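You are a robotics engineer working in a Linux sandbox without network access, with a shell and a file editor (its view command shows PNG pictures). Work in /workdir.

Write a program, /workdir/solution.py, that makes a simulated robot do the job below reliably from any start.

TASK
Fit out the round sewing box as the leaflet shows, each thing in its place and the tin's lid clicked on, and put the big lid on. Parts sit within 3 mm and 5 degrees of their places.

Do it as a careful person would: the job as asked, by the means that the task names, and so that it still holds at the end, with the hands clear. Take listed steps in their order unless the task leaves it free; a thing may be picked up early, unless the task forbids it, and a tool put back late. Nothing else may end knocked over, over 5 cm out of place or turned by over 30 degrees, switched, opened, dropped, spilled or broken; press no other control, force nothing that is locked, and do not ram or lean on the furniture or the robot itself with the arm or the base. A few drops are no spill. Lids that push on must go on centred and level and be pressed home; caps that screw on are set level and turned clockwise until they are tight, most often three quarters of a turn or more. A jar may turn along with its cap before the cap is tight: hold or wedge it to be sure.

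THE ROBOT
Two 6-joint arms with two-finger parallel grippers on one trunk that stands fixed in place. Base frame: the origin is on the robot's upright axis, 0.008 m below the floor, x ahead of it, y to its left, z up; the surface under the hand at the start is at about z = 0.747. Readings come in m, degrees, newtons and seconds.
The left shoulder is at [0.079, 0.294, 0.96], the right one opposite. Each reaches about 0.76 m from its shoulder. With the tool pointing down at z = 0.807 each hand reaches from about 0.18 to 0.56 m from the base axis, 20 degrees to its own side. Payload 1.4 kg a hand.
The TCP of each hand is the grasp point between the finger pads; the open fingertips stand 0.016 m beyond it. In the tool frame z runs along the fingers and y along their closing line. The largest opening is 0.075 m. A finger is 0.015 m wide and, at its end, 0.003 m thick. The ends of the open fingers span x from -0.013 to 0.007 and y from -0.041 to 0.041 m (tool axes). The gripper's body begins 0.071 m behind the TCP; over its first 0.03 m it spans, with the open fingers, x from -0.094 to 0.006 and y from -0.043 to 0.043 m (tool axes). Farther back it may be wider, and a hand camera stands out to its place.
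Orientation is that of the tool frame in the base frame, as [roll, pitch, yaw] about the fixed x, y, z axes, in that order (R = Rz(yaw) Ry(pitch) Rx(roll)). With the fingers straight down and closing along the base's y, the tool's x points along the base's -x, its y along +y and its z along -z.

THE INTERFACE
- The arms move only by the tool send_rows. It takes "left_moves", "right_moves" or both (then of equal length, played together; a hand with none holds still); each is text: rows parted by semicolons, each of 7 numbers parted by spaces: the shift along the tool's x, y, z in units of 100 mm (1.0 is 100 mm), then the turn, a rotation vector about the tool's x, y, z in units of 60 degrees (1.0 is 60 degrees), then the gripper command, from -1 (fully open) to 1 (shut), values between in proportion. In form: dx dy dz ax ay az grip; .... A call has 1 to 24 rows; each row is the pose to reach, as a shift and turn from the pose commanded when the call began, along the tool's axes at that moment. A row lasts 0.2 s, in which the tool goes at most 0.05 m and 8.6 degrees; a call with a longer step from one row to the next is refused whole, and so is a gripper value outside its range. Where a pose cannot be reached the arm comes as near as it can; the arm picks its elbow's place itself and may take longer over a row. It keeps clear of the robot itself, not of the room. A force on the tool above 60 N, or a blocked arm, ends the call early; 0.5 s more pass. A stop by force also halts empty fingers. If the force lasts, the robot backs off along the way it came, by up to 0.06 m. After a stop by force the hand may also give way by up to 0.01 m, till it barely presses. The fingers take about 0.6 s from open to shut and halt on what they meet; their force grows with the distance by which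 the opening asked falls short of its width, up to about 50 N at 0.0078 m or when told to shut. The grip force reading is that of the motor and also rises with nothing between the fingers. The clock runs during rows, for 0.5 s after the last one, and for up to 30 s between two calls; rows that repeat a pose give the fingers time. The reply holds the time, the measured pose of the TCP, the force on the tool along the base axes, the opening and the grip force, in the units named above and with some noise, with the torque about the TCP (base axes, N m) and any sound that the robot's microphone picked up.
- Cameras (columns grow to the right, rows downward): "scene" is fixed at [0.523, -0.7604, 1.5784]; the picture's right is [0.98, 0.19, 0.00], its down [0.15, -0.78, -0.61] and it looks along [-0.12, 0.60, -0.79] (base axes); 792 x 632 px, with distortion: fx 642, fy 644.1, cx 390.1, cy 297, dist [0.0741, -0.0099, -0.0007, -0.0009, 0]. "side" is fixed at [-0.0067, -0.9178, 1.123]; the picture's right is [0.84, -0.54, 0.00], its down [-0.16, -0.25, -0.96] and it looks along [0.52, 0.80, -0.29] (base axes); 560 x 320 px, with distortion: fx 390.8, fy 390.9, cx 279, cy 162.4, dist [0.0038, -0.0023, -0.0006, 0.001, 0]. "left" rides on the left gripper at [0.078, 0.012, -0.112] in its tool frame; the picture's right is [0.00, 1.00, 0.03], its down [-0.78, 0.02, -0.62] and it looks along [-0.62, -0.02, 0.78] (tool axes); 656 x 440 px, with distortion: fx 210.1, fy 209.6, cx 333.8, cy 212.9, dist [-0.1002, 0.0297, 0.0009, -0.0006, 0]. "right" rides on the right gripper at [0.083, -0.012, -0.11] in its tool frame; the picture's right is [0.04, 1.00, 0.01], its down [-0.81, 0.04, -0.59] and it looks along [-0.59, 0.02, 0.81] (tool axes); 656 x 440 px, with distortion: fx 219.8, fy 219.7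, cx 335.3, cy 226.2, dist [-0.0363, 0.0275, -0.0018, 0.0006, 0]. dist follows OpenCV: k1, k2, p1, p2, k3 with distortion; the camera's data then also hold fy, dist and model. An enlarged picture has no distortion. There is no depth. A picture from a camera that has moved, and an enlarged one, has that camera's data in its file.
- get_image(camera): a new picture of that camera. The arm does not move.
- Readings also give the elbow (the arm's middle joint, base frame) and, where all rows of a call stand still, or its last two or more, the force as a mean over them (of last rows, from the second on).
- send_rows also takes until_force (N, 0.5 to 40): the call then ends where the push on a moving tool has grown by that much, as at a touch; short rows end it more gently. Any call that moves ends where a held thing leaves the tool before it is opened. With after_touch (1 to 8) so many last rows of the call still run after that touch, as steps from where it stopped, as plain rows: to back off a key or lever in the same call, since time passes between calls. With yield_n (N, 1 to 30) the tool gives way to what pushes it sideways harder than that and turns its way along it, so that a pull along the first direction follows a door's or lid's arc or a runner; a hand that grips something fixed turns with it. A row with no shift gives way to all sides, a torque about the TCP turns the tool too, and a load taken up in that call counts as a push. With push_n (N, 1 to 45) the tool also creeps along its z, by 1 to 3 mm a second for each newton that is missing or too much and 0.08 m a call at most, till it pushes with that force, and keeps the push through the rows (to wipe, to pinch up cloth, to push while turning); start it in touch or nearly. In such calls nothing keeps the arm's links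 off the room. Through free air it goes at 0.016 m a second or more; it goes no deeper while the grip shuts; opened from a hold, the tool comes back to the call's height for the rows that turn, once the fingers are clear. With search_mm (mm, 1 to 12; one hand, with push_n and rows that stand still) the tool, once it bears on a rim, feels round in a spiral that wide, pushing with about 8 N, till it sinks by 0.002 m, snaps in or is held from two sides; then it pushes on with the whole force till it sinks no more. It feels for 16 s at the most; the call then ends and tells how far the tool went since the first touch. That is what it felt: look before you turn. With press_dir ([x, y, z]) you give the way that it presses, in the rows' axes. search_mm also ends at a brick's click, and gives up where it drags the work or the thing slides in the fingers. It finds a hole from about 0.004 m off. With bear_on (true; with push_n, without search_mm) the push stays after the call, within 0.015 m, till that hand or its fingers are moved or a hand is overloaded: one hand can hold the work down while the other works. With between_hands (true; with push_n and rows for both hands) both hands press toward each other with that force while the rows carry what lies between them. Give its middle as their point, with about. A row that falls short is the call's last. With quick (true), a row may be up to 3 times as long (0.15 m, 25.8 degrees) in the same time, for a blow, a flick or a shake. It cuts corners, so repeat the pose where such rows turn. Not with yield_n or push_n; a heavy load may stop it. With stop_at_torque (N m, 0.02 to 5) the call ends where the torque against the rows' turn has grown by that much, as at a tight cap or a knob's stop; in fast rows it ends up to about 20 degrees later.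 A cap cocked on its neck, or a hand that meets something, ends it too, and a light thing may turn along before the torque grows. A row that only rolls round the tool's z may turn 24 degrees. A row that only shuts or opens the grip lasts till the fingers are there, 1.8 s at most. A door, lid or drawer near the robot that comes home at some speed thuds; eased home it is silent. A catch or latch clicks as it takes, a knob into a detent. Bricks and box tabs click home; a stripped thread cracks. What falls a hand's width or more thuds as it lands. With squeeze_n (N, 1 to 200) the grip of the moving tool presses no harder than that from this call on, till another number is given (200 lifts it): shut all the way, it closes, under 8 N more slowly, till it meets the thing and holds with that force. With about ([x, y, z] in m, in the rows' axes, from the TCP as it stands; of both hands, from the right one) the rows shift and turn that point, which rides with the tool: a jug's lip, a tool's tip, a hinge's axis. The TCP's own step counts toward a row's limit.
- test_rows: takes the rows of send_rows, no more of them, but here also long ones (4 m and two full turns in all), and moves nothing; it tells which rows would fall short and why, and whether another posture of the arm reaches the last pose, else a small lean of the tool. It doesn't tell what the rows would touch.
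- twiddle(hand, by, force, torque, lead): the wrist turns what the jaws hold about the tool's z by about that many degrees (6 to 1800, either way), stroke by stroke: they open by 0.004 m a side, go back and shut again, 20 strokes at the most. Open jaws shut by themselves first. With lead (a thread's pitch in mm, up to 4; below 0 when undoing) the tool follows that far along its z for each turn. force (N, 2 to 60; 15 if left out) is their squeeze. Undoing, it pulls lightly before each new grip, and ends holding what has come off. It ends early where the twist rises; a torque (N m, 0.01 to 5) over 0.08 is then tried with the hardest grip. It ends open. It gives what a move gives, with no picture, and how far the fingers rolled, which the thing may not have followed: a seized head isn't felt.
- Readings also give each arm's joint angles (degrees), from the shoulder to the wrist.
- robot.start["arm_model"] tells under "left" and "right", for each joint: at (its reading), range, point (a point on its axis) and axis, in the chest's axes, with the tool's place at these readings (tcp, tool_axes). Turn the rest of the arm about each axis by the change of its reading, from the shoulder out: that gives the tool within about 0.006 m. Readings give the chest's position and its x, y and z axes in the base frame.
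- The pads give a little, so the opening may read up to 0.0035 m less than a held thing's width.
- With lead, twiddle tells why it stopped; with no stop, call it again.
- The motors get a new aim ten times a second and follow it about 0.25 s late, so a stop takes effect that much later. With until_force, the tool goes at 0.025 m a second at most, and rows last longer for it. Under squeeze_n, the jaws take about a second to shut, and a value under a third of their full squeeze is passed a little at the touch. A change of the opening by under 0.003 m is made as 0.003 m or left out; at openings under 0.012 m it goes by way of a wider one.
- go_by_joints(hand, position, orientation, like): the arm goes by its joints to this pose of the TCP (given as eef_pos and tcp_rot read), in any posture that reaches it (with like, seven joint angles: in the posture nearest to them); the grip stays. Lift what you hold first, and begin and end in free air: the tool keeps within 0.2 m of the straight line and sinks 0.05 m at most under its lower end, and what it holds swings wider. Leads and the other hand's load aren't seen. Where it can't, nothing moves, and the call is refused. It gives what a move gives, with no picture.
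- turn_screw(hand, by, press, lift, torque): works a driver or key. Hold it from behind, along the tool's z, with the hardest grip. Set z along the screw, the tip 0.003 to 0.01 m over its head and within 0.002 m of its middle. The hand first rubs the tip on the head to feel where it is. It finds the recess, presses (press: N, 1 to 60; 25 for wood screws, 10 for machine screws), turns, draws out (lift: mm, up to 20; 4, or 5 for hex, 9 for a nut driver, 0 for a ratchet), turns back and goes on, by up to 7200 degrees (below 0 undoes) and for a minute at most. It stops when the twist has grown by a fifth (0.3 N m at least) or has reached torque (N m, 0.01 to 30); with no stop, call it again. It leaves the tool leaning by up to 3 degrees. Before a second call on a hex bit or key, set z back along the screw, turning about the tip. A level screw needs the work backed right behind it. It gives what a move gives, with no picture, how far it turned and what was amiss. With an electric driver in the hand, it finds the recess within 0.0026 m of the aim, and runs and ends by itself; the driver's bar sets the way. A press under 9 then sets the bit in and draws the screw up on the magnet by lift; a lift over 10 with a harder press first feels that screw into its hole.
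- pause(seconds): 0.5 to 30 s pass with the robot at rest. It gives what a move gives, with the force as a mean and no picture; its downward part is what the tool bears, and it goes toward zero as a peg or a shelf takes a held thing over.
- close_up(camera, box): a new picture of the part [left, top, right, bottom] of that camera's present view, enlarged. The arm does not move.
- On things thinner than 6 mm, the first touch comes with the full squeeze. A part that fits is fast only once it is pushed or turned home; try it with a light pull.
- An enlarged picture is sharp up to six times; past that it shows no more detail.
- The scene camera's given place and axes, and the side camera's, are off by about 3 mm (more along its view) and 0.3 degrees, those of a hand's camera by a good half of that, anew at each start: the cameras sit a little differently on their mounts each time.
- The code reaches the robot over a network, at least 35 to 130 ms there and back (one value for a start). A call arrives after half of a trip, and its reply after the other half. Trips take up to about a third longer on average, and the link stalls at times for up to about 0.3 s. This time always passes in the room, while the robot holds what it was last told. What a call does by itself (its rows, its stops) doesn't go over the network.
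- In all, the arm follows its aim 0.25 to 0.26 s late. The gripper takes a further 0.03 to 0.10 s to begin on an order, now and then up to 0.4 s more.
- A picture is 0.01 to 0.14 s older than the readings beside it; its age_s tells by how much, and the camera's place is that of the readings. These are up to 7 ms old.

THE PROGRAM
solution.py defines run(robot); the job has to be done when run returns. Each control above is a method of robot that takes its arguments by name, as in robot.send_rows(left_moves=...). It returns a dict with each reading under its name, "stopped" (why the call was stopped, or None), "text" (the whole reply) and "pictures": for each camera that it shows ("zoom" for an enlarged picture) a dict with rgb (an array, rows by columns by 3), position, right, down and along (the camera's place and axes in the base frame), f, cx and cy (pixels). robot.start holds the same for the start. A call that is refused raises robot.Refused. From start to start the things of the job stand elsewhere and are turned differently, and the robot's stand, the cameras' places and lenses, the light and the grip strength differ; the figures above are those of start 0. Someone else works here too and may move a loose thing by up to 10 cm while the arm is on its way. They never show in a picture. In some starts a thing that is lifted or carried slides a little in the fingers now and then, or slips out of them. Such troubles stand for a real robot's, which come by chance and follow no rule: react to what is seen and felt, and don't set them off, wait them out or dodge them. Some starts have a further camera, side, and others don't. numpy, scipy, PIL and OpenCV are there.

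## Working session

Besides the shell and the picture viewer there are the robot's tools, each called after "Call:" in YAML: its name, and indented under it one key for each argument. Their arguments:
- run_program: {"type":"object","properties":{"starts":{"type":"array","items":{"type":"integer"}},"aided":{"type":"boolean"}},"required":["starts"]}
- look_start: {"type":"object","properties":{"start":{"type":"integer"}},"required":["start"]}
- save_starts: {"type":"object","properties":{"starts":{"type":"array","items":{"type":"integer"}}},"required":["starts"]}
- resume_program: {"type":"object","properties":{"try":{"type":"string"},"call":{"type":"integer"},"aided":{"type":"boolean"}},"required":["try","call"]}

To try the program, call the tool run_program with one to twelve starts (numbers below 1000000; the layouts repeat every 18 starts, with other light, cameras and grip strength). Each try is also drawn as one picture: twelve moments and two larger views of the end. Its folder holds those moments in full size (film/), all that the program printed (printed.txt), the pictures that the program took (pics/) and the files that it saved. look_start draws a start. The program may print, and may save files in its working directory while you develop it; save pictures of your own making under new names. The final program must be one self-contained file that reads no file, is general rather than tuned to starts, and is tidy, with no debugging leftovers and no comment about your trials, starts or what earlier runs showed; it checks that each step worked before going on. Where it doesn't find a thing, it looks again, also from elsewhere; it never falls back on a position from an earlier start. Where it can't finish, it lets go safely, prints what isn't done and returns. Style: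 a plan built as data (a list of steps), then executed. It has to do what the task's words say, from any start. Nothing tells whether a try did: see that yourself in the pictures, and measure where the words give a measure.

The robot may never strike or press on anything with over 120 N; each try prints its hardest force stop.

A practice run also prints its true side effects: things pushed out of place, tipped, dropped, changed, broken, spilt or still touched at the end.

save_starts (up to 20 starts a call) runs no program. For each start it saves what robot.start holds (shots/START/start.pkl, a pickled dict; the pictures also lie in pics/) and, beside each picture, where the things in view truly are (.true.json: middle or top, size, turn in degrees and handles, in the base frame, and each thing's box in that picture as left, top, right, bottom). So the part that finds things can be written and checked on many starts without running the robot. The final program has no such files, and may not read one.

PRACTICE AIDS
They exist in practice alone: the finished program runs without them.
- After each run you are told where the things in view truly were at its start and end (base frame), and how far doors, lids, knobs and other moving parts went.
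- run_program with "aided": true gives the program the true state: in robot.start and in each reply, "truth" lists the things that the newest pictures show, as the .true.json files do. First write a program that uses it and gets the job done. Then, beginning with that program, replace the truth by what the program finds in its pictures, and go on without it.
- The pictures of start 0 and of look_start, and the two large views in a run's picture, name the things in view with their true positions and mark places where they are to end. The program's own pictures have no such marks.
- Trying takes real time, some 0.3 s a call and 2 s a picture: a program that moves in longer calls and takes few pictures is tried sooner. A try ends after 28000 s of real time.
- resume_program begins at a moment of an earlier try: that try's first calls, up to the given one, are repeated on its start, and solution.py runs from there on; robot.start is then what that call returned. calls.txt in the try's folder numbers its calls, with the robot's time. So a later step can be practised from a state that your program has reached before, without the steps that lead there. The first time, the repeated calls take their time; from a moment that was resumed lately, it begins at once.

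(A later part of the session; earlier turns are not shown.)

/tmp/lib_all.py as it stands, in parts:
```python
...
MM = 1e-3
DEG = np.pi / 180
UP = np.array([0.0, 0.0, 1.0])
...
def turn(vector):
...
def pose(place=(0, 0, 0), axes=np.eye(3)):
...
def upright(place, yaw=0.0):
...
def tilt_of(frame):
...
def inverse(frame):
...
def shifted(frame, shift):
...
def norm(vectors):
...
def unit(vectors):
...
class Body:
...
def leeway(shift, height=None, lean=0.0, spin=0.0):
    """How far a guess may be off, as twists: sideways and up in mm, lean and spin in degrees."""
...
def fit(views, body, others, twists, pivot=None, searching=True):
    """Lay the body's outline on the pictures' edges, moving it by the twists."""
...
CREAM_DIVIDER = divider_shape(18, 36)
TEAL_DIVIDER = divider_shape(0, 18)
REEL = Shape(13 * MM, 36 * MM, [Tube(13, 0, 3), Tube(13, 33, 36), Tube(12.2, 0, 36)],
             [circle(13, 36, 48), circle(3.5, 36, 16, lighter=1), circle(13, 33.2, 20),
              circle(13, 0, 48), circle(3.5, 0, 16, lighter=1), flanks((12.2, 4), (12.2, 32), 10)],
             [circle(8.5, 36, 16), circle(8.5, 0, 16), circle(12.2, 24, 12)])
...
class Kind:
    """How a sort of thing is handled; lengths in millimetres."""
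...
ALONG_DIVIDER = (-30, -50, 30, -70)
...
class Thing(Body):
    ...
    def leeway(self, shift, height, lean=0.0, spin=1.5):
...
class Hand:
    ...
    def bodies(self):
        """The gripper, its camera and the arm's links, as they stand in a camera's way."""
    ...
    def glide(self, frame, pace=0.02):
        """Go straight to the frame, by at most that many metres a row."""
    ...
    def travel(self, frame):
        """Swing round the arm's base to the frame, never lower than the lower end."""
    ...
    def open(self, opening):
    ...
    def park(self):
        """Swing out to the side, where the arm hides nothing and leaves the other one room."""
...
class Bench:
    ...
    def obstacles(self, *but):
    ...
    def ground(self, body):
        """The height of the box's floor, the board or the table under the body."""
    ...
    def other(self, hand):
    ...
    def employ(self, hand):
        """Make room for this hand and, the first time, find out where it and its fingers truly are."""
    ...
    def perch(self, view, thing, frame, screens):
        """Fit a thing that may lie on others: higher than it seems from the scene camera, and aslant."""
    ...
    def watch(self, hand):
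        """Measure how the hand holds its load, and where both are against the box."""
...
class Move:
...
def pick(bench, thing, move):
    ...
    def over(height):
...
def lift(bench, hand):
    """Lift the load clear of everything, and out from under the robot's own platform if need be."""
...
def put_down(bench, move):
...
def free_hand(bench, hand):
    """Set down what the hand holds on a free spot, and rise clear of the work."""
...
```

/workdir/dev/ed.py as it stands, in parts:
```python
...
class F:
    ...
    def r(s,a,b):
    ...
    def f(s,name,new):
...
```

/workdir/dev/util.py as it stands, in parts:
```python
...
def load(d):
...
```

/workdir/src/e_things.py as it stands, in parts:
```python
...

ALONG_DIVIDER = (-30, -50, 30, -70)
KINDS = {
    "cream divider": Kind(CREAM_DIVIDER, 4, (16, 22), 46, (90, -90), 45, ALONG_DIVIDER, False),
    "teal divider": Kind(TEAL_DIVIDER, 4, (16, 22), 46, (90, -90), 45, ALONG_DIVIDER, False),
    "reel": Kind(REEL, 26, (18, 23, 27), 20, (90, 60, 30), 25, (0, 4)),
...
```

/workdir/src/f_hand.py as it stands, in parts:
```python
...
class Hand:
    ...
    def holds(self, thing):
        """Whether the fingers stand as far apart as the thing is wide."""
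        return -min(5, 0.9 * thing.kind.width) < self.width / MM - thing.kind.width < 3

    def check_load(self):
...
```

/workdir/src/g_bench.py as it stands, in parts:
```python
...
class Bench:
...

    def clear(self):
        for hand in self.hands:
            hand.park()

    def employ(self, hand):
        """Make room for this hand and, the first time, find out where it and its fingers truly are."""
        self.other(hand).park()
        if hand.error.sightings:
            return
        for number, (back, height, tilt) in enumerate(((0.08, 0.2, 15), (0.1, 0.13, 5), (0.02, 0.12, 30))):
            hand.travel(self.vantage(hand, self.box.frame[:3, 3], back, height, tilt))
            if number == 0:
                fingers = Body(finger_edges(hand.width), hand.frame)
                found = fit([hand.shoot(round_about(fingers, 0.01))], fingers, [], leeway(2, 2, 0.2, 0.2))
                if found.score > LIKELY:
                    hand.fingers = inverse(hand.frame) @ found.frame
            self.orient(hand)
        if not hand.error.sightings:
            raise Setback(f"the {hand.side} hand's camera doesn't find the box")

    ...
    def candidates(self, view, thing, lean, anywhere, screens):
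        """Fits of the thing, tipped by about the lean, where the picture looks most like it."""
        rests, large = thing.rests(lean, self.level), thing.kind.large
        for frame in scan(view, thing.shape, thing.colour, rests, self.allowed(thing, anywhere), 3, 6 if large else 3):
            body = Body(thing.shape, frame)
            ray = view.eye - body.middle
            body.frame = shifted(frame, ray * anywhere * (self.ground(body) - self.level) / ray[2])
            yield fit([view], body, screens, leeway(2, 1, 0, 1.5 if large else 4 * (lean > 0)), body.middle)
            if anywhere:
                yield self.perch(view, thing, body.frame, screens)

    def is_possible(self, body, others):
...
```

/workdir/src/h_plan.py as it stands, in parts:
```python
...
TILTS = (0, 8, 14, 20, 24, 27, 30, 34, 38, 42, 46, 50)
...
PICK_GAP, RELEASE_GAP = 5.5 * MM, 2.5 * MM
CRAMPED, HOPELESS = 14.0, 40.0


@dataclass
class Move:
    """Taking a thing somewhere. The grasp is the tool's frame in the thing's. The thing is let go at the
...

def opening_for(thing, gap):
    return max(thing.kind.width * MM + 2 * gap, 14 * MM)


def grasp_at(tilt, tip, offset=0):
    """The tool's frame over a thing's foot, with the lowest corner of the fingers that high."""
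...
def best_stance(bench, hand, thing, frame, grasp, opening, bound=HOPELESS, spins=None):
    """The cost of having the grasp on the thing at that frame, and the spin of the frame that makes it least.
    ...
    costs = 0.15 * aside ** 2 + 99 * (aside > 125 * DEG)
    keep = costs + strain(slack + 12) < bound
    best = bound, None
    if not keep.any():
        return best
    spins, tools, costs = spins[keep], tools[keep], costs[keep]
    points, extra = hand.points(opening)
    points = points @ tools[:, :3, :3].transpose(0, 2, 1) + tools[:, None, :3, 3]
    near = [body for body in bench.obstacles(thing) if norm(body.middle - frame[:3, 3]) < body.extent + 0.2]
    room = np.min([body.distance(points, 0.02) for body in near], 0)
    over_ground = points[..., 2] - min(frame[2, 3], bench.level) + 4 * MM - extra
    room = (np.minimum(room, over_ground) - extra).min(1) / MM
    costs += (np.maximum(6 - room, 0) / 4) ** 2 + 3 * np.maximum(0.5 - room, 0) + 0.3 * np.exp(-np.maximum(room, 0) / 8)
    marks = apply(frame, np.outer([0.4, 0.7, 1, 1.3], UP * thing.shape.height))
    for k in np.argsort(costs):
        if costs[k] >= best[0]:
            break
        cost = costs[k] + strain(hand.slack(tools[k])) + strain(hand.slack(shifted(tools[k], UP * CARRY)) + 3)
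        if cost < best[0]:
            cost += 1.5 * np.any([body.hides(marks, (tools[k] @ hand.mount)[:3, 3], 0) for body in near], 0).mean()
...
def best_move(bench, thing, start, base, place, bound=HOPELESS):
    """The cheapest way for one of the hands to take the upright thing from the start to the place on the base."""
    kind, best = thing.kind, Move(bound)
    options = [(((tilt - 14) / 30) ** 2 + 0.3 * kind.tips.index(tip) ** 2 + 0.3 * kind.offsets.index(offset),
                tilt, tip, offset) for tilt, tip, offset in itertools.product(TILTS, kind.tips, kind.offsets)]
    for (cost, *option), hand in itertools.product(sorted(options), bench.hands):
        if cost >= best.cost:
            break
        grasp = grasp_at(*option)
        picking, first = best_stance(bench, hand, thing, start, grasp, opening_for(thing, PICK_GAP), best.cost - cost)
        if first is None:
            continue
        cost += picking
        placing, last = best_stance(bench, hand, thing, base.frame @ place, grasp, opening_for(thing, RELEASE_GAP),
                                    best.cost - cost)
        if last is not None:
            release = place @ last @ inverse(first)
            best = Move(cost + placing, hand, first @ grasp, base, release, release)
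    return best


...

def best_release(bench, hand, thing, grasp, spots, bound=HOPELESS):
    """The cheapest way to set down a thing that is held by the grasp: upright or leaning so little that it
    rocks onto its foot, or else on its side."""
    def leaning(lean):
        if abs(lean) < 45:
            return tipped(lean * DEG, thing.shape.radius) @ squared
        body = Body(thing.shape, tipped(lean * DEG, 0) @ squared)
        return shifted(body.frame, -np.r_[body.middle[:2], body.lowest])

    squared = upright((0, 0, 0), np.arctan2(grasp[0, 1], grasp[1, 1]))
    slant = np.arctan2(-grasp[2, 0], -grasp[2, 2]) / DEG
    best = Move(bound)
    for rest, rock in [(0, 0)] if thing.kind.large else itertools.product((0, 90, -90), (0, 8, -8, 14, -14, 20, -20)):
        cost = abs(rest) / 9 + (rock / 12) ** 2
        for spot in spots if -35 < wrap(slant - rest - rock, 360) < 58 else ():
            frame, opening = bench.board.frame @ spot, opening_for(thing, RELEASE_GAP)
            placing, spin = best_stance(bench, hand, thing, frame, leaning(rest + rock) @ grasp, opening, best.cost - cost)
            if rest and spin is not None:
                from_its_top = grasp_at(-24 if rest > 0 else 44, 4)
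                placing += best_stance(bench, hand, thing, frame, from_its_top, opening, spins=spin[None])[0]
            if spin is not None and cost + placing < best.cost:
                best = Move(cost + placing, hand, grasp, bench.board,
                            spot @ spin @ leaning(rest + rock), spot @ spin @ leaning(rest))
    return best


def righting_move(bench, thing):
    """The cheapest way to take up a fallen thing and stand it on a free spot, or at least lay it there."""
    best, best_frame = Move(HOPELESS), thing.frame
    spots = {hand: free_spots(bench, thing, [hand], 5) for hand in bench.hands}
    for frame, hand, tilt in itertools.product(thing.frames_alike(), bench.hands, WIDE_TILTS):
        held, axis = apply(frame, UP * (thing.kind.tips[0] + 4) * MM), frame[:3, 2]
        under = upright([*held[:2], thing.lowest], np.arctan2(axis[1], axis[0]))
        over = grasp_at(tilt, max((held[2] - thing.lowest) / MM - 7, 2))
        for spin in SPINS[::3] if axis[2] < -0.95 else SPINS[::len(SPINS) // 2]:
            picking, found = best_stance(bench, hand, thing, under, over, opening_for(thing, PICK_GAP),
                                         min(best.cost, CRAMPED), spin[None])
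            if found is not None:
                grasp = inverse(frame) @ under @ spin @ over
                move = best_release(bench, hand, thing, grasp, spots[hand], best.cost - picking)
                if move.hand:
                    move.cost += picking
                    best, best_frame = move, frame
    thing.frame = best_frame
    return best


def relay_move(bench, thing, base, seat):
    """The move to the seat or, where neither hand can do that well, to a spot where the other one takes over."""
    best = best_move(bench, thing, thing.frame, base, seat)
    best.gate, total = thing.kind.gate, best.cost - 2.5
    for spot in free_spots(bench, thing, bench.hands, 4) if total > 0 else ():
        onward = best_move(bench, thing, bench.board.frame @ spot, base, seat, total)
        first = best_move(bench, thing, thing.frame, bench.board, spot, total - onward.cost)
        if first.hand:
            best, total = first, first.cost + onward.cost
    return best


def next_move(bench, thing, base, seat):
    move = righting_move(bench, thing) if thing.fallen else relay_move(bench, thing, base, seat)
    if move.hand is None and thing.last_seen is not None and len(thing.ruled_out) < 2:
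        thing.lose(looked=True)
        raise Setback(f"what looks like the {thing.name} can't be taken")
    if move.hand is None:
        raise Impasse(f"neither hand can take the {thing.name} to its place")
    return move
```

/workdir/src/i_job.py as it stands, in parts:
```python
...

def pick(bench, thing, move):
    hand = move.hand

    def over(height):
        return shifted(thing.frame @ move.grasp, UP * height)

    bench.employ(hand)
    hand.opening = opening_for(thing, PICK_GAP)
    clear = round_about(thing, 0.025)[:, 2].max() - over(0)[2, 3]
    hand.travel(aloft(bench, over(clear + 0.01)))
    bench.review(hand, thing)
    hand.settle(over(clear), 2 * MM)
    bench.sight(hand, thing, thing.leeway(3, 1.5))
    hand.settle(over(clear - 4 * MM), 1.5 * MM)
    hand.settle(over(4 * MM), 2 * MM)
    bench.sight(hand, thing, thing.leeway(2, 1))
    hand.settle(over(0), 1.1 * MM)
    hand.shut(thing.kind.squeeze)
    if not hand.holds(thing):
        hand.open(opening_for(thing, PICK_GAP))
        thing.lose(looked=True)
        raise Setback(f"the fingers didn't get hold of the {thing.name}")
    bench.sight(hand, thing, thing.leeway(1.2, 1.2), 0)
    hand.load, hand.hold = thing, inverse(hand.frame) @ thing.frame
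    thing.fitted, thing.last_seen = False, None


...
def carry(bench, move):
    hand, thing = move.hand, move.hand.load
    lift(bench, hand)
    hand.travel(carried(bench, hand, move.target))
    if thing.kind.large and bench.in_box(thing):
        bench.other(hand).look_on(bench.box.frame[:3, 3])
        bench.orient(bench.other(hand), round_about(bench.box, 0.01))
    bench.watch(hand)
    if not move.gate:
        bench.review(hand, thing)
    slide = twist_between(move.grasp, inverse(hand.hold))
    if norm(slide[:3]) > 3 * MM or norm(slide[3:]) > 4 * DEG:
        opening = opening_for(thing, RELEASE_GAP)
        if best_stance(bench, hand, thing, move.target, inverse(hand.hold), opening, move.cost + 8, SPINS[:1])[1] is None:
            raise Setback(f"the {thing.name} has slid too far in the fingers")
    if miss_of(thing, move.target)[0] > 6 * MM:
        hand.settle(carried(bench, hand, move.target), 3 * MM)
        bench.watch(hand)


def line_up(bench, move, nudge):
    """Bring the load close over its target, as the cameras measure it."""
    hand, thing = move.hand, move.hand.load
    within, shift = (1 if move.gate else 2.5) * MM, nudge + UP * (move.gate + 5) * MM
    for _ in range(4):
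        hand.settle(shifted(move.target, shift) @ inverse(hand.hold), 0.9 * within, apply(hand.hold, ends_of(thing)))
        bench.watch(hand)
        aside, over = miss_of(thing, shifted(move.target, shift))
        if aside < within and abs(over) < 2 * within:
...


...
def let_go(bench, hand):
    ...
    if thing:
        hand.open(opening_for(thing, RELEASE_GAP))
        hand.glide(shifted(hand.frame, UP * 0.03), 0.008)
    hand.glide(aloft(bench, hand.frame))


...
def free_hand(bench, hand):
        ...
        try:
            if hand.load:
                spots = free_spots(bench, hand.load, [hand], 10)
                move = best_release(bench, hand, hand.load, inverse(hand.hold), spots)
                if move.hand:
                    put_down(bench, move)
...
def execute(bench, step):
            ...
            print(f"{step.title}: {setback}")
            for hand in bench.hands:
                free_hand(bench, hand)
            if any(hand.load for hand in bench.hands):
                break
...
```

```bash
cd /workdir && rm -rf /tmp/src_before_handover && cp -r src /tmp/src_before_handover && cp -r src dev/src_before_handover && ./py - <<'E'
from ed import F
with F('e') as e:
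    e.r('''ALONG_DIVIDER = (-30, -50, 30, -70)
''','''DIVIDER = (4, (16, 22), 46, (90, 72, -72, 35, -35), 45, (-30, -50, 30, -70), False)
''')
    e.r('Kind(CREAM_DIVIDER, 4, (16, 22), 46, (90, -90), 45, ALONG_DIVIDER, False)','Kind(CREAM_DIVIDER, *DIVIDER)')
    e.r('Kind(TEAL_DIVIDER, 4, (16, 22), 46, (90, -90), 45, ALONG_DIVIDER, False)','Kind(TEAL_DIVIDER, *DIVIDER)')
    e.f('frames_alike','''    def edgewise_in(self, tool):
        """Whether the fingers of that tool close on its top and foot."""
        return abs(tool[:3, 1] @ self.frame[:3, 2]) > 0.7

    def width(self, tool=None):
        return self.shape.height if tool is not None and self.edgewise_in(tool) else self.kind.width * MM

    def flipped(self, frame):
        return frame @ pose(UP * self.shape.height, turn([0, np.pi, 0]))

    def frames_alike(self):
        """Its frame and, for a reel, the one that stands it on its other end."""
        return [self.frame] + [self.flipped(self.frame)] * (self.shape is REEL)
''')
with F('f') as e:
    e.r('''        return -min(5, 0.9 * thing.kind.width) < self.width / MM - thing.kind.width < 3
''','''        width = thing.width(self.frame)
        return -min(5 * MM, 0.9 * width) < self.width - width < 3 * MM
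''')
with F('g') as e:
    e.r('''        self.other(hand).park()
        if hand.error''','''        if not self.other(hand).load:
            self.other(hand).park()
        if hand.error''')
    e.r('''            yield fit([view], body, screens, leeway(2, 1, 0, 1.5 if large else 4 * (lean > 0)), body.middle)
            if anywhere:
                yield self.perch(view, thing, body.frame, screens)
''','''            twists = leeway(2, 1, 0, 1.5 if large else 4 * (lean > 0))
            fits = [fit([view], body, screens, twists, body.middle)]
            if anywhere:
                fits.append(self.perch(view, thing, body.frame, screens))
            if lean and not thing.kind.round:
                fits += [fit([view], Body(thing.shape, thing.flipped(found.frame)), screens, twists, searching=False)
                         for found in fits]
            yield from fits
''')
with F('h') as e:
    e.r('''def opening_for(thing, gap):
    return max(thing.kind.width * MM + 2 * gap, 14 * MM)
''','''def opening_for(thing, gap, tool=None):
    return max(thing.width(tool) + 2 * gap, 14 * MM)
''')
    e.r('''    near = [body for body in bench.obstacles(thing) if norm(body.middle - frame[:3, 3]) < body.extent + 0.2]
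''','''    near = [body for body in bench.obstacles(thing) if norm(body.middle - frame[:3, 3]) < body.extent + 0.2]
    if bench.other(hand).load and frame is thing.frame:
        near += bench.other(hand).bodies()[:2]
''')
    e.r('''    for (cost, *option), hand in itertools.product(sorted(options), bench.hands):
''','''    for (cost, *option), hand in itertools.product(sorted(options), [hand for hand in bench.hands if not hand.load]):
''')
    e.r('''    squared = upright((0, 0, 0), np.arctan2(grasp[0, 1], grasp[1, 1]))
    slant = np.arctan2(-grasp[2, 0], -grasp[2, 2]) / DEG
''','''    if thing.edgewise_in(thing.frame @ grasp):
        squared = inverse(lower_face(thing, -np.sign(grasp[1, 2])))
    else:
        squared = upright((0, 0, 0), np.arctan2(grasp[0, 1], grasp[1, 1]))
    slant = np.arctan2(*-(squared @ grasp)[2, [0, 2]]) / DEG
''')
    e.r('''def best_release(''','''def lower_face(thing, side):
    """The frame, in a divider's, of the face that it lies on with that side (1 or -1) up."""
    return pose([0, -side * thing.width() / 2, thing.shape.height / 2], turn([-side * np.pi / 2, 0, 0]))


def best_release(''')
    e.r('''def relay_move(''','''def offering_move(bench, thing):
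    """The cheapest way to take a fallen divider by its long edges and hold it out, top up, to the other hand."""
    side, best = np.sign(thing.frame[2, 1]), Move(CRAMPED)
    face, meeting = lower_face(thing, side), MEETING + UP * bench.level
    tip = np.clip((bench.ground(thing) - thing.lowest) / MM, -3, 0) - 2
    for hand, tilt, offset in itertools.product(bench.hands, TILTS[:8], (-14, 14, -35, 35, -60)):
        cost, grasp = (tilt / 20) ** 2 + (offset / 40) ** 2, grasp_at(tilt, tip, offset)
        picking, spin = best_stance(bench, hand, thing, thing.frame @ face, grasp, thing.shape.height + 2 * PICK_GAP,
                                    best.cost - cost)
        if spin is not None:
            way = meeting - hand.chain.base
            offer = upright(meeting, np.arctan2(way[1], way[0]) + side * np.pi / 2) @ pose(axes=turn([side * 25 * DEG, 0, 0]))
            best = Move(cost + picking, hand, face @ spin @ grasp, bench.board, inverse(bench.board.frame) @ offer)
    return best


def relay_move(''')
    e.r('''    move = righting_move(bench, thing) if thing.fallen else relay_move(bench, thing, base, seat)
''','''    if thing.fallen and thing.kind.round:
        move = righting_move(bench, thing)
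    elif tilt_of(thing.frame) > 45 * DEG:
        move = offering_move(bench, thing)
    else:
        move = relay_move(bench, thing, base, seat)
''')
    e.r('''CRAMPED, HOPELESS = 14.0, 40.0
''','''CRAMPED, HOPELESS = 14.0, 40.0
MEETING = np.array([0.44, 0, 0.13])
''')
with F('i') as e:
    e.r('''        return shifted(thing.frame @ move.grasp, UP * height)

    bench.employ(hand)
    hand.opening = opening_for(thing, PICK_GAP)
''','''        tool = thing.frame @ move.grasp
        return shifted(tool, height * unit(UP - tool[2, 1] * tool[:3, 1]))

    bench.employ(hand)
    hand.opening = opening = opening_for(thing, PICK_GAP, over(0))
''')
    e.r('''        hand.open(opening_for(thing, PICK_GAP))
''','''        hand.open(opening)
''')
    e.r('''        hand.open(opening_for(thing, RELEASE_GAP))
        hand.glide(shifted(hand.frame, UP * 0.03), 0.008)
''','''        hand.open(opening_for(thing, RELEASE_GAP, hand.frame))
    hand.glide(shifted(hand.frame, UP * 0.03), 0.008)
''')
    e.r('''        opening = opening_for(thing, RELEASE_GAP)
''','''        opening = opening_for(thing, RELEASE_GAP, hand.frame)
''')
    e.r('''def line_up(''','''def hand_over(bench, move, base, seat):
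    """Hold out the load and let the other hand take it; that hand's move toward the seat."""
    giver, thing = move.hand, move.hand.load
    lift(bench, giver)
    giver.travel(move.target @ inverse(giver.hold))
    bench.watch(giver)
    onward = next_move(bench, thing, base, seat)
    pick(bench, thing, onward)
    giver.load = None
    giver.open(opening_for(thing, PICK_GAP, giver.frame))
    giver.glide(giver.frame @ pose([0, 0, -0.05]), 0.012)
    giver.park()
    return onward


def line_up(''')
    e.r('''    pick(bench, thing, move)
    put_down(bench, move)


def seat_thing''','''    pick(bench, thing, move)
    if thing.edgewise_in(move.hand.frame):
        move = hand_over(bench, move, base, seat)
    put_down(bench, move)


def seat_thing''')
    e.r('''            if hand.load:
                spots =''','''            if hand.load:
                bench.employ(hand)
                hand.load.frame = hand.frame @ hand.hold
                spots =''')
    e.r('''            for hand in bench.hands:
                free_hand(bench, hand)
            if any''','''            for hand in bench.empty_first():
                free_hand(bench, hand)
            if any''')
    e.r('''    for hand in bench.hands:
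        free_hand(bench, hand)
        try''','''    for hand in bench.empty_first():
        free_hand(bench, hand)
        try''')
with F('g') as e:
    e.r('''    def clear(self):''','''    def empty_first(self):
        return sorted(self.hands, key=lambda hand: bool(hand.load))

    def clear(self):''')
E
cat dev/p3.py; sed -n 1,25p dev/p1.py
```

```text
from p1 import *
for s in map(int,sys.argv[1:]):
  for name,lean in(('tin',180),('thimble',93),('thimble',180),('red reel',90),('pincushion',90),('tin lid',180)):
    b=world(s);th=b.named(name)[0];rs=th.rests(lean,b.level);p=th.frame[:3,3]*[1,1,0];o=[]
    for r in rs[::7]:
        th.frame=shifted(r,p);txt='';t=time.time()
        for _ in range(4):
            if not th.fallen: break
            mv=righting_move(b,th)
            if not mv.hand: txt+='FAIL';break
            txt+='%s%.0f(%.0f>%.0f) '%(mv.hand.side[0],mv.cost,180-tilt_of(th.frame@mv.grasp)/DEG,tilt_of(mv.release)/DEG);th.frame=mv.base.frame@mv.rest
        o.append(txt)
    print(s,name,lean,'| '.join(o))
from g10 import *
import time,sys,types
def world(s):
    S=pickle.load(open(f'/workdir/shots/{s}/start.pkl','rb'));T=pickle.load(open(f'/workdir/shots/{s}/truth.pkl','rb'))
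    b=Bench(types.SimpleNamespace(start=S));b.box=Body(BOX,tf([t for t in T if t['name'].startswith('round')][0]))
    for th in b.things:
        t=[t for t in T if t['name']==tname(th.name)][0];T.remove(t);th.frame=tf(t)
    b.board=Body(STANDS,b.box.frame);b.find_leaflet(b.scene.model)
    return b
if __name__=='__main__':
  for s in range(int(sys.argv[1]),18,2):
    b=world(s);o=[];t0=time.time()
    for st in make_plan(b,list(REEL_HUES)):
        if st.action is not seat_thing: continue
        txt=''
        for _ in range(3):
            try: mv=next_move(b,st.thing,st.base,st.seat)
            except Impasse: txt+='FAIL';break
            tilt=np.degrees(np.arccos(min(1,-mv.grasp[2,2])));txt+='%s%d%s:%.1f'%(mv.hand.side[0].upper(),round(tilt),'/%.0f'%(apply(mv.grasp,gripper_points(.02))[:,2].min()/MM) if len(st.thing.kind.tips)==3 else '',mv.cost);st.thing.frame=mv.target
            if mv.gate: break
            txt+='>'
        o.append(txt)
    print(s,b.box.frame[:2,3].round(2),round(time.time()-t0),' '.join(o),flush=True)
```

```bash
cd /workdir; ls; wc -l src/*.py; cat build.sh; df -h /workdir | tail -1
```

```text
build.sh
dev
ev.sh
pics
py
runs
shots
sm.sh
solution.py
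src
start0
tr.sh
v
  131 src/a_geom.py
  406 src/b_vision.py
  144 src/c_shapes.py
  108 src/d_chain.py
  124 src/e_things.py
  236 src/f_hand.py
  375 src/g_bench.py
  215 src/h_plan.py
  301 src/i_job.py
 2040 total
#!/bin/bash
# ./build.sh final | ./build.sh 'python expr on plan p'
cd /workdir; cat src/*.py > solution.py
if [ "$1" != final ]; then cat dev/hook.py >> solution.py; echo "_EDIT=lambda p:${1:-p}" >> solution.py; [ -n "$2" ] && cat $2 >> solution.py; fi
python -c "import ast;ast.parse(open('solution.py').read())"
/dev/vda        252G  4.1G   78G   5% /
```

```bash
cd /workdir; diff -ru dev/src_before_handover src
```

```text
diff -ru dev/src_before_handover/e_things.py src/e_things.py
--- dev/src_before_handover/e_things.py	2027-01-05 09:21:50.904505317 +0000
+++ src/e_things.py	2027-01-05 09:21:50.928563255 +0000
@@ -19,10 +19,10 @@
         return self.shape.radius > 0.05
 
 
-ALONG_DIVIDER = (-30, -50, 30, -70)
+DIVIDER = (4, (16, 22), 46, (90, 72, -72, 35, -35), 45, (-30, -50, 30, -70), False)
 KINDS = {
-    "cream divider": Kind(CREAM_DIVIDER, 4, (16, 22), 46, (90, -90), 45, ALONG_DIVIDER, False),
-    "teal divider": Kind(TEAL_DIVIDER, 4, (16, 22), 46, (90, -90), 45, ALONG_DIVIDER, False),
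+    "cream divider": Kind(CREAM_DIVIDER, *DIVIDER),
+    "teal divider": Kind(TEAL_DIVIDER, *DIVIDER),
     "reel": Kind(REEL, 26, (18, 23, 27), 20, (90, 60, 30), 25, (0, 4)),
     "thimble": Kind(THIMBLE, 16.5, (7, 11, 13), 13, (93, 180, 60, 30, 125), 18, (0, 4)),
     "pincushion": Kind(CUSHION, 42, (10, 12), 7, (90, 25, 55, 130, 180)),
@@ -73,10 +73,19 @@
             return leeway(shift, height, 2, 3)
         return leeway(shift, height, lean, 0 if self.kind.round else spin)
 
+    def edgewise_in(self, tool):
+        """Whether the fingers of that tool close on its top and foot."""
+        return abs(tool[:3, 1] @ self.frame[:3, 2]) > 0.7
+
+    def width(self, tool=None):
+        return self.shape.height if tool is not None and self.edgewise_in(tool) else self.kind.width * MM
+
+    def flipped(self, frame):
+        return frame @ pose(UP * self.shape.height, turn([0, np.pi, 0]))
+
     def frames_alike(self):
         """Its frame and, for a reel, the one that stands it on its other end."""
-        flip = pose(UP * self.shape.height, turn([0, np.pi, 0]))
-        return [self.frame] + [self.frame @ flip] * (self.shape is REEL)
+        return [self.frame] + [self.flipped(self.frame)] * (self.shape is REEL)
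 
     def rests(self, lean, level):
         """The frames in which it can lie at that level, tipped by so many degrees."""
diff -ru dev/src_before_handover/f_hand.py src/f_hand.py
--- dev/src_before_handover/f_hand.py	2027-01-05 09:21:50.904516577 +0000
+++ src/f_hand.py	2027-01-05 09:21:50.928849065 +0000
@@ -107,7 +107,8 @@
 
     def holds(self, thing):
         """Whether the fingers stand as far apart as the thing is wide."""
-        return -min(5, 0.9 * thing.kind.width) < self.width / MM - thing.kind.width < 3
+        width = thing.width(self.frame)
+        return -min(5 * MM, 0.9 * width) < self.width - width < 3 * MM
 
     def check_load(self):
         if self.load and not self.holds(self.load):
diff -ru dev/src_before_handover/g_bench.py src/g_bench.py
--- dev/src_before_handover/g_bench.py	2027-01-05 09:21:50.904542297 +0000
+++ src/g_bench.py	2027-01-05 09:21:50.929598475 +0000
@@ -47,13 +47,17 @@
     def other(self, hand):
         return self.hands[1 - self.hands.index(hand)]
 
+    def empty_first(self):
+        return sorted(self.hands, key=lambda hand: bool(hand.load))
+
     def clear(self):
         for hand in self.hands:
             hand.park()
 
     def employ(self, hand):
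         """Make room for this hand and, the first time, find out where it and its fingers truly are."""
-        self.other(hand).park()
+        if not self.other(hand).load:
+            self.other(hand).park()
         if hand.error.sightings:
             return
         for number, (back, height, tilt) in enumerate(((0.08, 0.2, 15), (0.1, 0.13, 5), (0.02, 0.12, 30))):
@@ -208,9 +212,14 @@
             body = Body(thing.shape, frame)
             ray = view.eye - body.middle
             body.frame = shifted(frame, ray * anywhere * (self.ground(body) - self.level) / ray[2])
-            yield fit([view], body, screens, leeway(2, 1, 0, 1.5 if large else 4 * (lean > 0)), body.middle)
+            twists = leeway(2, 1, 0, 1.5 if large else 4 * (lean > 0))
+            fits = [fit([view], body, screens, twists, body.middle)]
             if anywhere:
-                yield self.perch(view, thing, body.frame, screens)
+                fits.append(self.perch(view, thing, body.frame, screens))
+            if lean and not thing.kind.round:
+                fits += [fit([view], Body(thing.shape, thing.flipped(found.frame)), screens, twists, searching=False)
+                         for found in fits]
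+            yield from fits
 
     def is_possible(self, body, others):
         """Whether the body keeps out of the ground and of the others."""
diff -ru dev/src_before_handover/h_plan.py src/h_plan.py
--- dev/src_before_handover/h_plan.py	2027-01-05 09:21:50.904554697 +0000
+++ src/h_plan.py	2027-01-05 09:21:50.929281195 +0000
@@ -7,6 +7,7 @@
 SPINS = np.array([upright((0, 0, 0), yaw * DEG) for yaw in range(0, 360, 10)])
 PICK_GAP, RELEASE_GAP = 5.5 * MM, 2.5 * MM
 CRAMPED, HOPELESS = 14.0, 40.0
+MEETING = np.array([0.44, 0, 0.13])
 
 
 @dataclass
@@ -26,8 +27,8 @@
         return self.base.frame @ self.release
 
 
-def opening_for(thing, gap):
-    return max(thing.kind.width * MM + 2 * gap, 14 * MM)
+def opening_for(thing, gap, tool=None):
+    return max(thing.width(tool) + 2 * gap, 14 * MM)
 
 
 def grasp_at(tilt, tip, offset=0):
@@ -59,6 +60,8 @@
     points, extra = hand.points(opening)
     points = points @ tools[:, :3, :3].transpose(0, 2, 1) + tools[:, None, :3, 3]
     near = [body for body in bench.obstacles(thing) if norm(body.middle - frame[:3, 3]) < body.extent + 0.2]
+    if bench.other(hand).load and frame is thing.frame:
+        near += bench.other(hand).bodies()[:2]
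     room = np.min([body.distance(points, 0.02) for body in near], 0)
     over_ground = points[..., 2] - min(frame[2, 3], bench.level) + 4 * MM - extra
     room = (np.minimum(room, over_ground) - extra).min(1) / MM
@@ -80,7 +83,7 @@
     kind, best = thing.kind, Move(bound)
     options = [(((tilt - 14) / 30) ** 2 + 0.3 * kind.tips.index(tip) ** 2 + 0.3 * kind.offsets.index(offset),
                 tilt, tip, offset) for tilt, tip, offset in itertools.product(TILTS, kind.tips, kind.offsets)]
-    for (cost, *option), hand in itertools.product(sorted(options), bench.hands):
+    for (cost, *option), hand in itertools.product(sorted(options), [hand for hand in bench.hands if not hand.load]):
         if cost >= best.cost:
             break
         grasp = grasp_at(*option)
@@ -114,6 +117,11 @@
     return [pose(place) for place in chosen]
 
 
+def lower_face(thing, side):
+    """The frame, in a divider's, of the face that it lies on with that side (1 or -1) up."""
+    return pose([0, -side * thing.width() / 2, thing.shape.height / 2], turn([-side * np.pi / 2, 0, 0]))
+
+
 def best_release(bench, hand, thing, grasp, spots, bound=HOPELESS):
     """The cheapest way to set down a thing that is held by the grasp: upright or leaning so little that it
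     rocks onto its foot, or else on its side."""
@@ -123,8 +131,11 @@
         body = Body(thing.shape, tipped(lean * DEG, 0) @ squared)
         return shifted(body.frame, -np.r_[body.middle[:2], body.lowest])
 
-    squared = upright((0, 0, 0), np.arctan2(grasp[0, 1], grasp[1, 1]))
-    slant = np.arctan2(-grasp[2, 0], -grasp[2, 2]) / DEG
+    if thing.edgewise_in(thing.frame @ grasp):
+        squared = inverse(lower_face(thing, -np.sign(grasp[1, 2])))
+    else:
+        squared = upright((0, 0, 0), np.arctan2(grasp[0, 1], grasp[1, 1]))
+    slant = np.arctan2(*-(squared @ grasp)[2, [0, 2]]) / DEG
     best = Move(bound)
     for rest, rock in [(0, 0)] if thing.kind.large else itertools.product((0, 90, -90), (0, 8, -8, 14, -14, 20, -20)):
         cost = abs(rest) / 9 + (rock / 12) ** 2
@@ -161,6 +172,22 @@
     return best
 
 
+def offering_move(bench, thing):
+    """The cheapest way to take a fallen divider by its long edges and hold it out, top up, to the other hand."""
+    side, best = np.sign(thing.frame[2, 1]), Move(CRAMPED)
+    face, meeting = lower_face(thing, side), MEETING + UP * bench.level
+    tip = np.clip((bench.ground(thing) - thing.lowest) / MM, -3, 0) - 2
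+    for hand, tilt, offset in itertools.product(bench.hands, TILTS[:8], (-14, 14, -35, 35, -60)):
+        cost, grasp = (tilt / 20) ** 2 + (offset / 40) ** 2, grasp_at(tilt, tip, offset)
+        picking, spin = best_stance(bench, hand, thing, thing.frame @ face, grasp, thing.shape.height + 2 * PICK_GAP,
+                                    best.cost - cost)
+        if spin is not None:
+            way = meeting - hand.chain.base
+            offer = upright(meeting, np.arctan2(way[1], way[0]) + side * np.pi / 2) @ pose(axes=turn([side * 25 * DEG, 0, 0]))
+            best = Move(cost + picking, hand, face @ spin @ grasp, bench.board, inverse(bench.board.frame) @ offer)
+    return best
+
+
 def relay_move(bench, thing, base, seat):
     """The move to the seat or, where neither hand can do that well, to a spot where the other one takes over."""
     best = best_move(bench, thing, thing.frame, base, seat)
@@ -174,7 +201,12 @@
 
 
 def next_move(bench, thing, base, seat):
-    move = righting_move(bench, thing) if thing.fallen else relay_move(bench, thing, base, seat)
+    if thing.fallen and thing.kind.round:
+        move = righting_move(bench, thing)
+    elif tilt_of(thing.frame) > 45 * DEG:
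+        move = offering_move(bench, thing)
+    else:
+        move = relay_move(bench, thing, base, seat)
     if move.hand is None and thing.last_seen is not None and len(thing.ruled_out) < 2:
         thing.lose(looked=True)
         raise Setback(f"what looks like the {thing.name} can't be taken")
diff -ru dev/src_before_handover/i_job.py src/i_job.py
--- dev/src_before_handover/i_job.py	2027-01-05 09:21:50.904565977 +0000
+++ src/i_job.py	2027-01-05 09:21:50.929495055 +0000
@@ -31,10 +31,11 @@
     hand = move.hand
 
     def over(height):
-        return shifted(thing.frame @ move.grasp, UP * height)
+        tool = thing.frame @ move.grasp
+        return shifted(tool, height * unit(UP - tool[2, 1] * tool[:3, 1]))
 
     bench.employ(hand)
-    hand.opening = opening_for(thing, PICK_GAP)
+    hand.opening = opening = opening_for(thing, PICK_GAP, over(0))
     clear = round_about(thing, 0.025)[:, 2].max() - over(0)[2, 3]
     hand.travel(aloft(bench, over(clear + 0.01)))
     bench.review(hand, thing)
@@ -46,7 +47,7 @@
     hand.settle(over(0), 1.1 * MM)
     hand.shut(thing.kind.squeeze)
     if not hand.holds(thing):
-        hand.open(opening_for(thing, PICK_GAP))
+        hand.open(opening)
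         thing.lose(looked=True)
         raise Setback(f"the fingers didn't get hold of the {thing.name}")
     bench.sight(hand, thing, thing.leeway(1.2, 1.2), 0)
@@ -84,7 +85,7 @@
         bench.review(hand, thing)
     slide = twist_between(move.grasp, inverse(hand.hold))
     if norm(slide[:3]) > 3 * MM or norm(slide[3:]) > 4 * DEG:
-        opening = opening_for(thing, RELEASE_GAP)
+        opening = opening_for(thing, RELEASE_GAP, hand.frame)
         if best_stance(bench, hand, thing, move.target, inverse(hand.hold), opening, move.cost + 8, SPINS[:1])[1] is None:
             raise Setback(f"the {thing.name} has slid too far in the fingers")
     if miss_of(thing, move.target)[0] > 6 * MM:
@@ -92,6 +93,21 @@
         bench.watch(hand)
 
 
+def hand_over(bench, move, base, seat):
+    """Hold out the load and let the other hand take it; that hand's move toward the seat."""
+    giver, thing = move.hand, move.hand.load
+    lift(bench, giver)
+    giver.travel(move.target @ inverse(giver.hold))
+    bench.watch(giver)
+    onward = next_move(bench, thing, base, seat)
+    pick(bench, thing, onward)
+    giver.load = None
+    giver.open(opening_for(thing, PICK_GAP, giver.frame))
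+    giver.glide(giver.frame @ pose([0, 0, -0.05]), 0.012)
+    giver.park()
+    return onward
+
+
 def line_up(bench, move, nudge):
     """Bring the load close over its target, as the cameras measure it."""
     hand, thing = move.hand, move.hand.load
@@ -123,8 +139,8 @@
 def let_go(bench, hand):
     thing, hand.load = hand.load, None
     if thing:
-        hand.open(opening_for(thing, RELEASE_GAP))
-        hand.glide(shifted(hand.frame, UP * 0.03), 0.008)
+        hand.open(opening_for(thing, RELEASE_GAP, hand.frame))
+    hand.glide(shifted(hand.frame, UP * 0.03), 0.008)
     hand.glide(aloft(bench, hand.frame))
 
 
@@ -149,6 +165,8 @@
     for _ in range(3):
         try:
             if hand.load:
+                bench.employ(hand)
+                hand.load.frame = hand.frame @ hand.hold
                 spots = free_spots(bench, hand.load, [hand], 10)
                 move = best_release(bench, hand, hand.load, inverse(hand.hold), spots)
                 if move.hand:
@@ -163,6 +181,8 @@
 def move_toward(bench, thing, base, seat):
     move = next_move(bench, thing, base, seat)
     pick(bench, thing, move)
+    if thing.edgewise_in(move.hand.frame):
+        move = hand_over(bench, move, base, seat)
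     put_down(bench, move)
 
 
@@ -245,7 +265,7 @@
                 return
         except Setback as setback:
             print(f"{step.title}: {setback}")
-            for hand in bench.hands:
+            for hand in bench.empty_first():
                 free_hand(bench, hand)
             if any(hand.load for hand in bench.hands):
                 break
@@ -254,7 +274,7 @@
 
 def withdraw(bench):
     """Leave both hands empty and out of the way."""
-    for hand in bench.hands:
+    for hand in bench.empty_first():
         free_hand(bench, hand)
         try:
             if hand.load:
```

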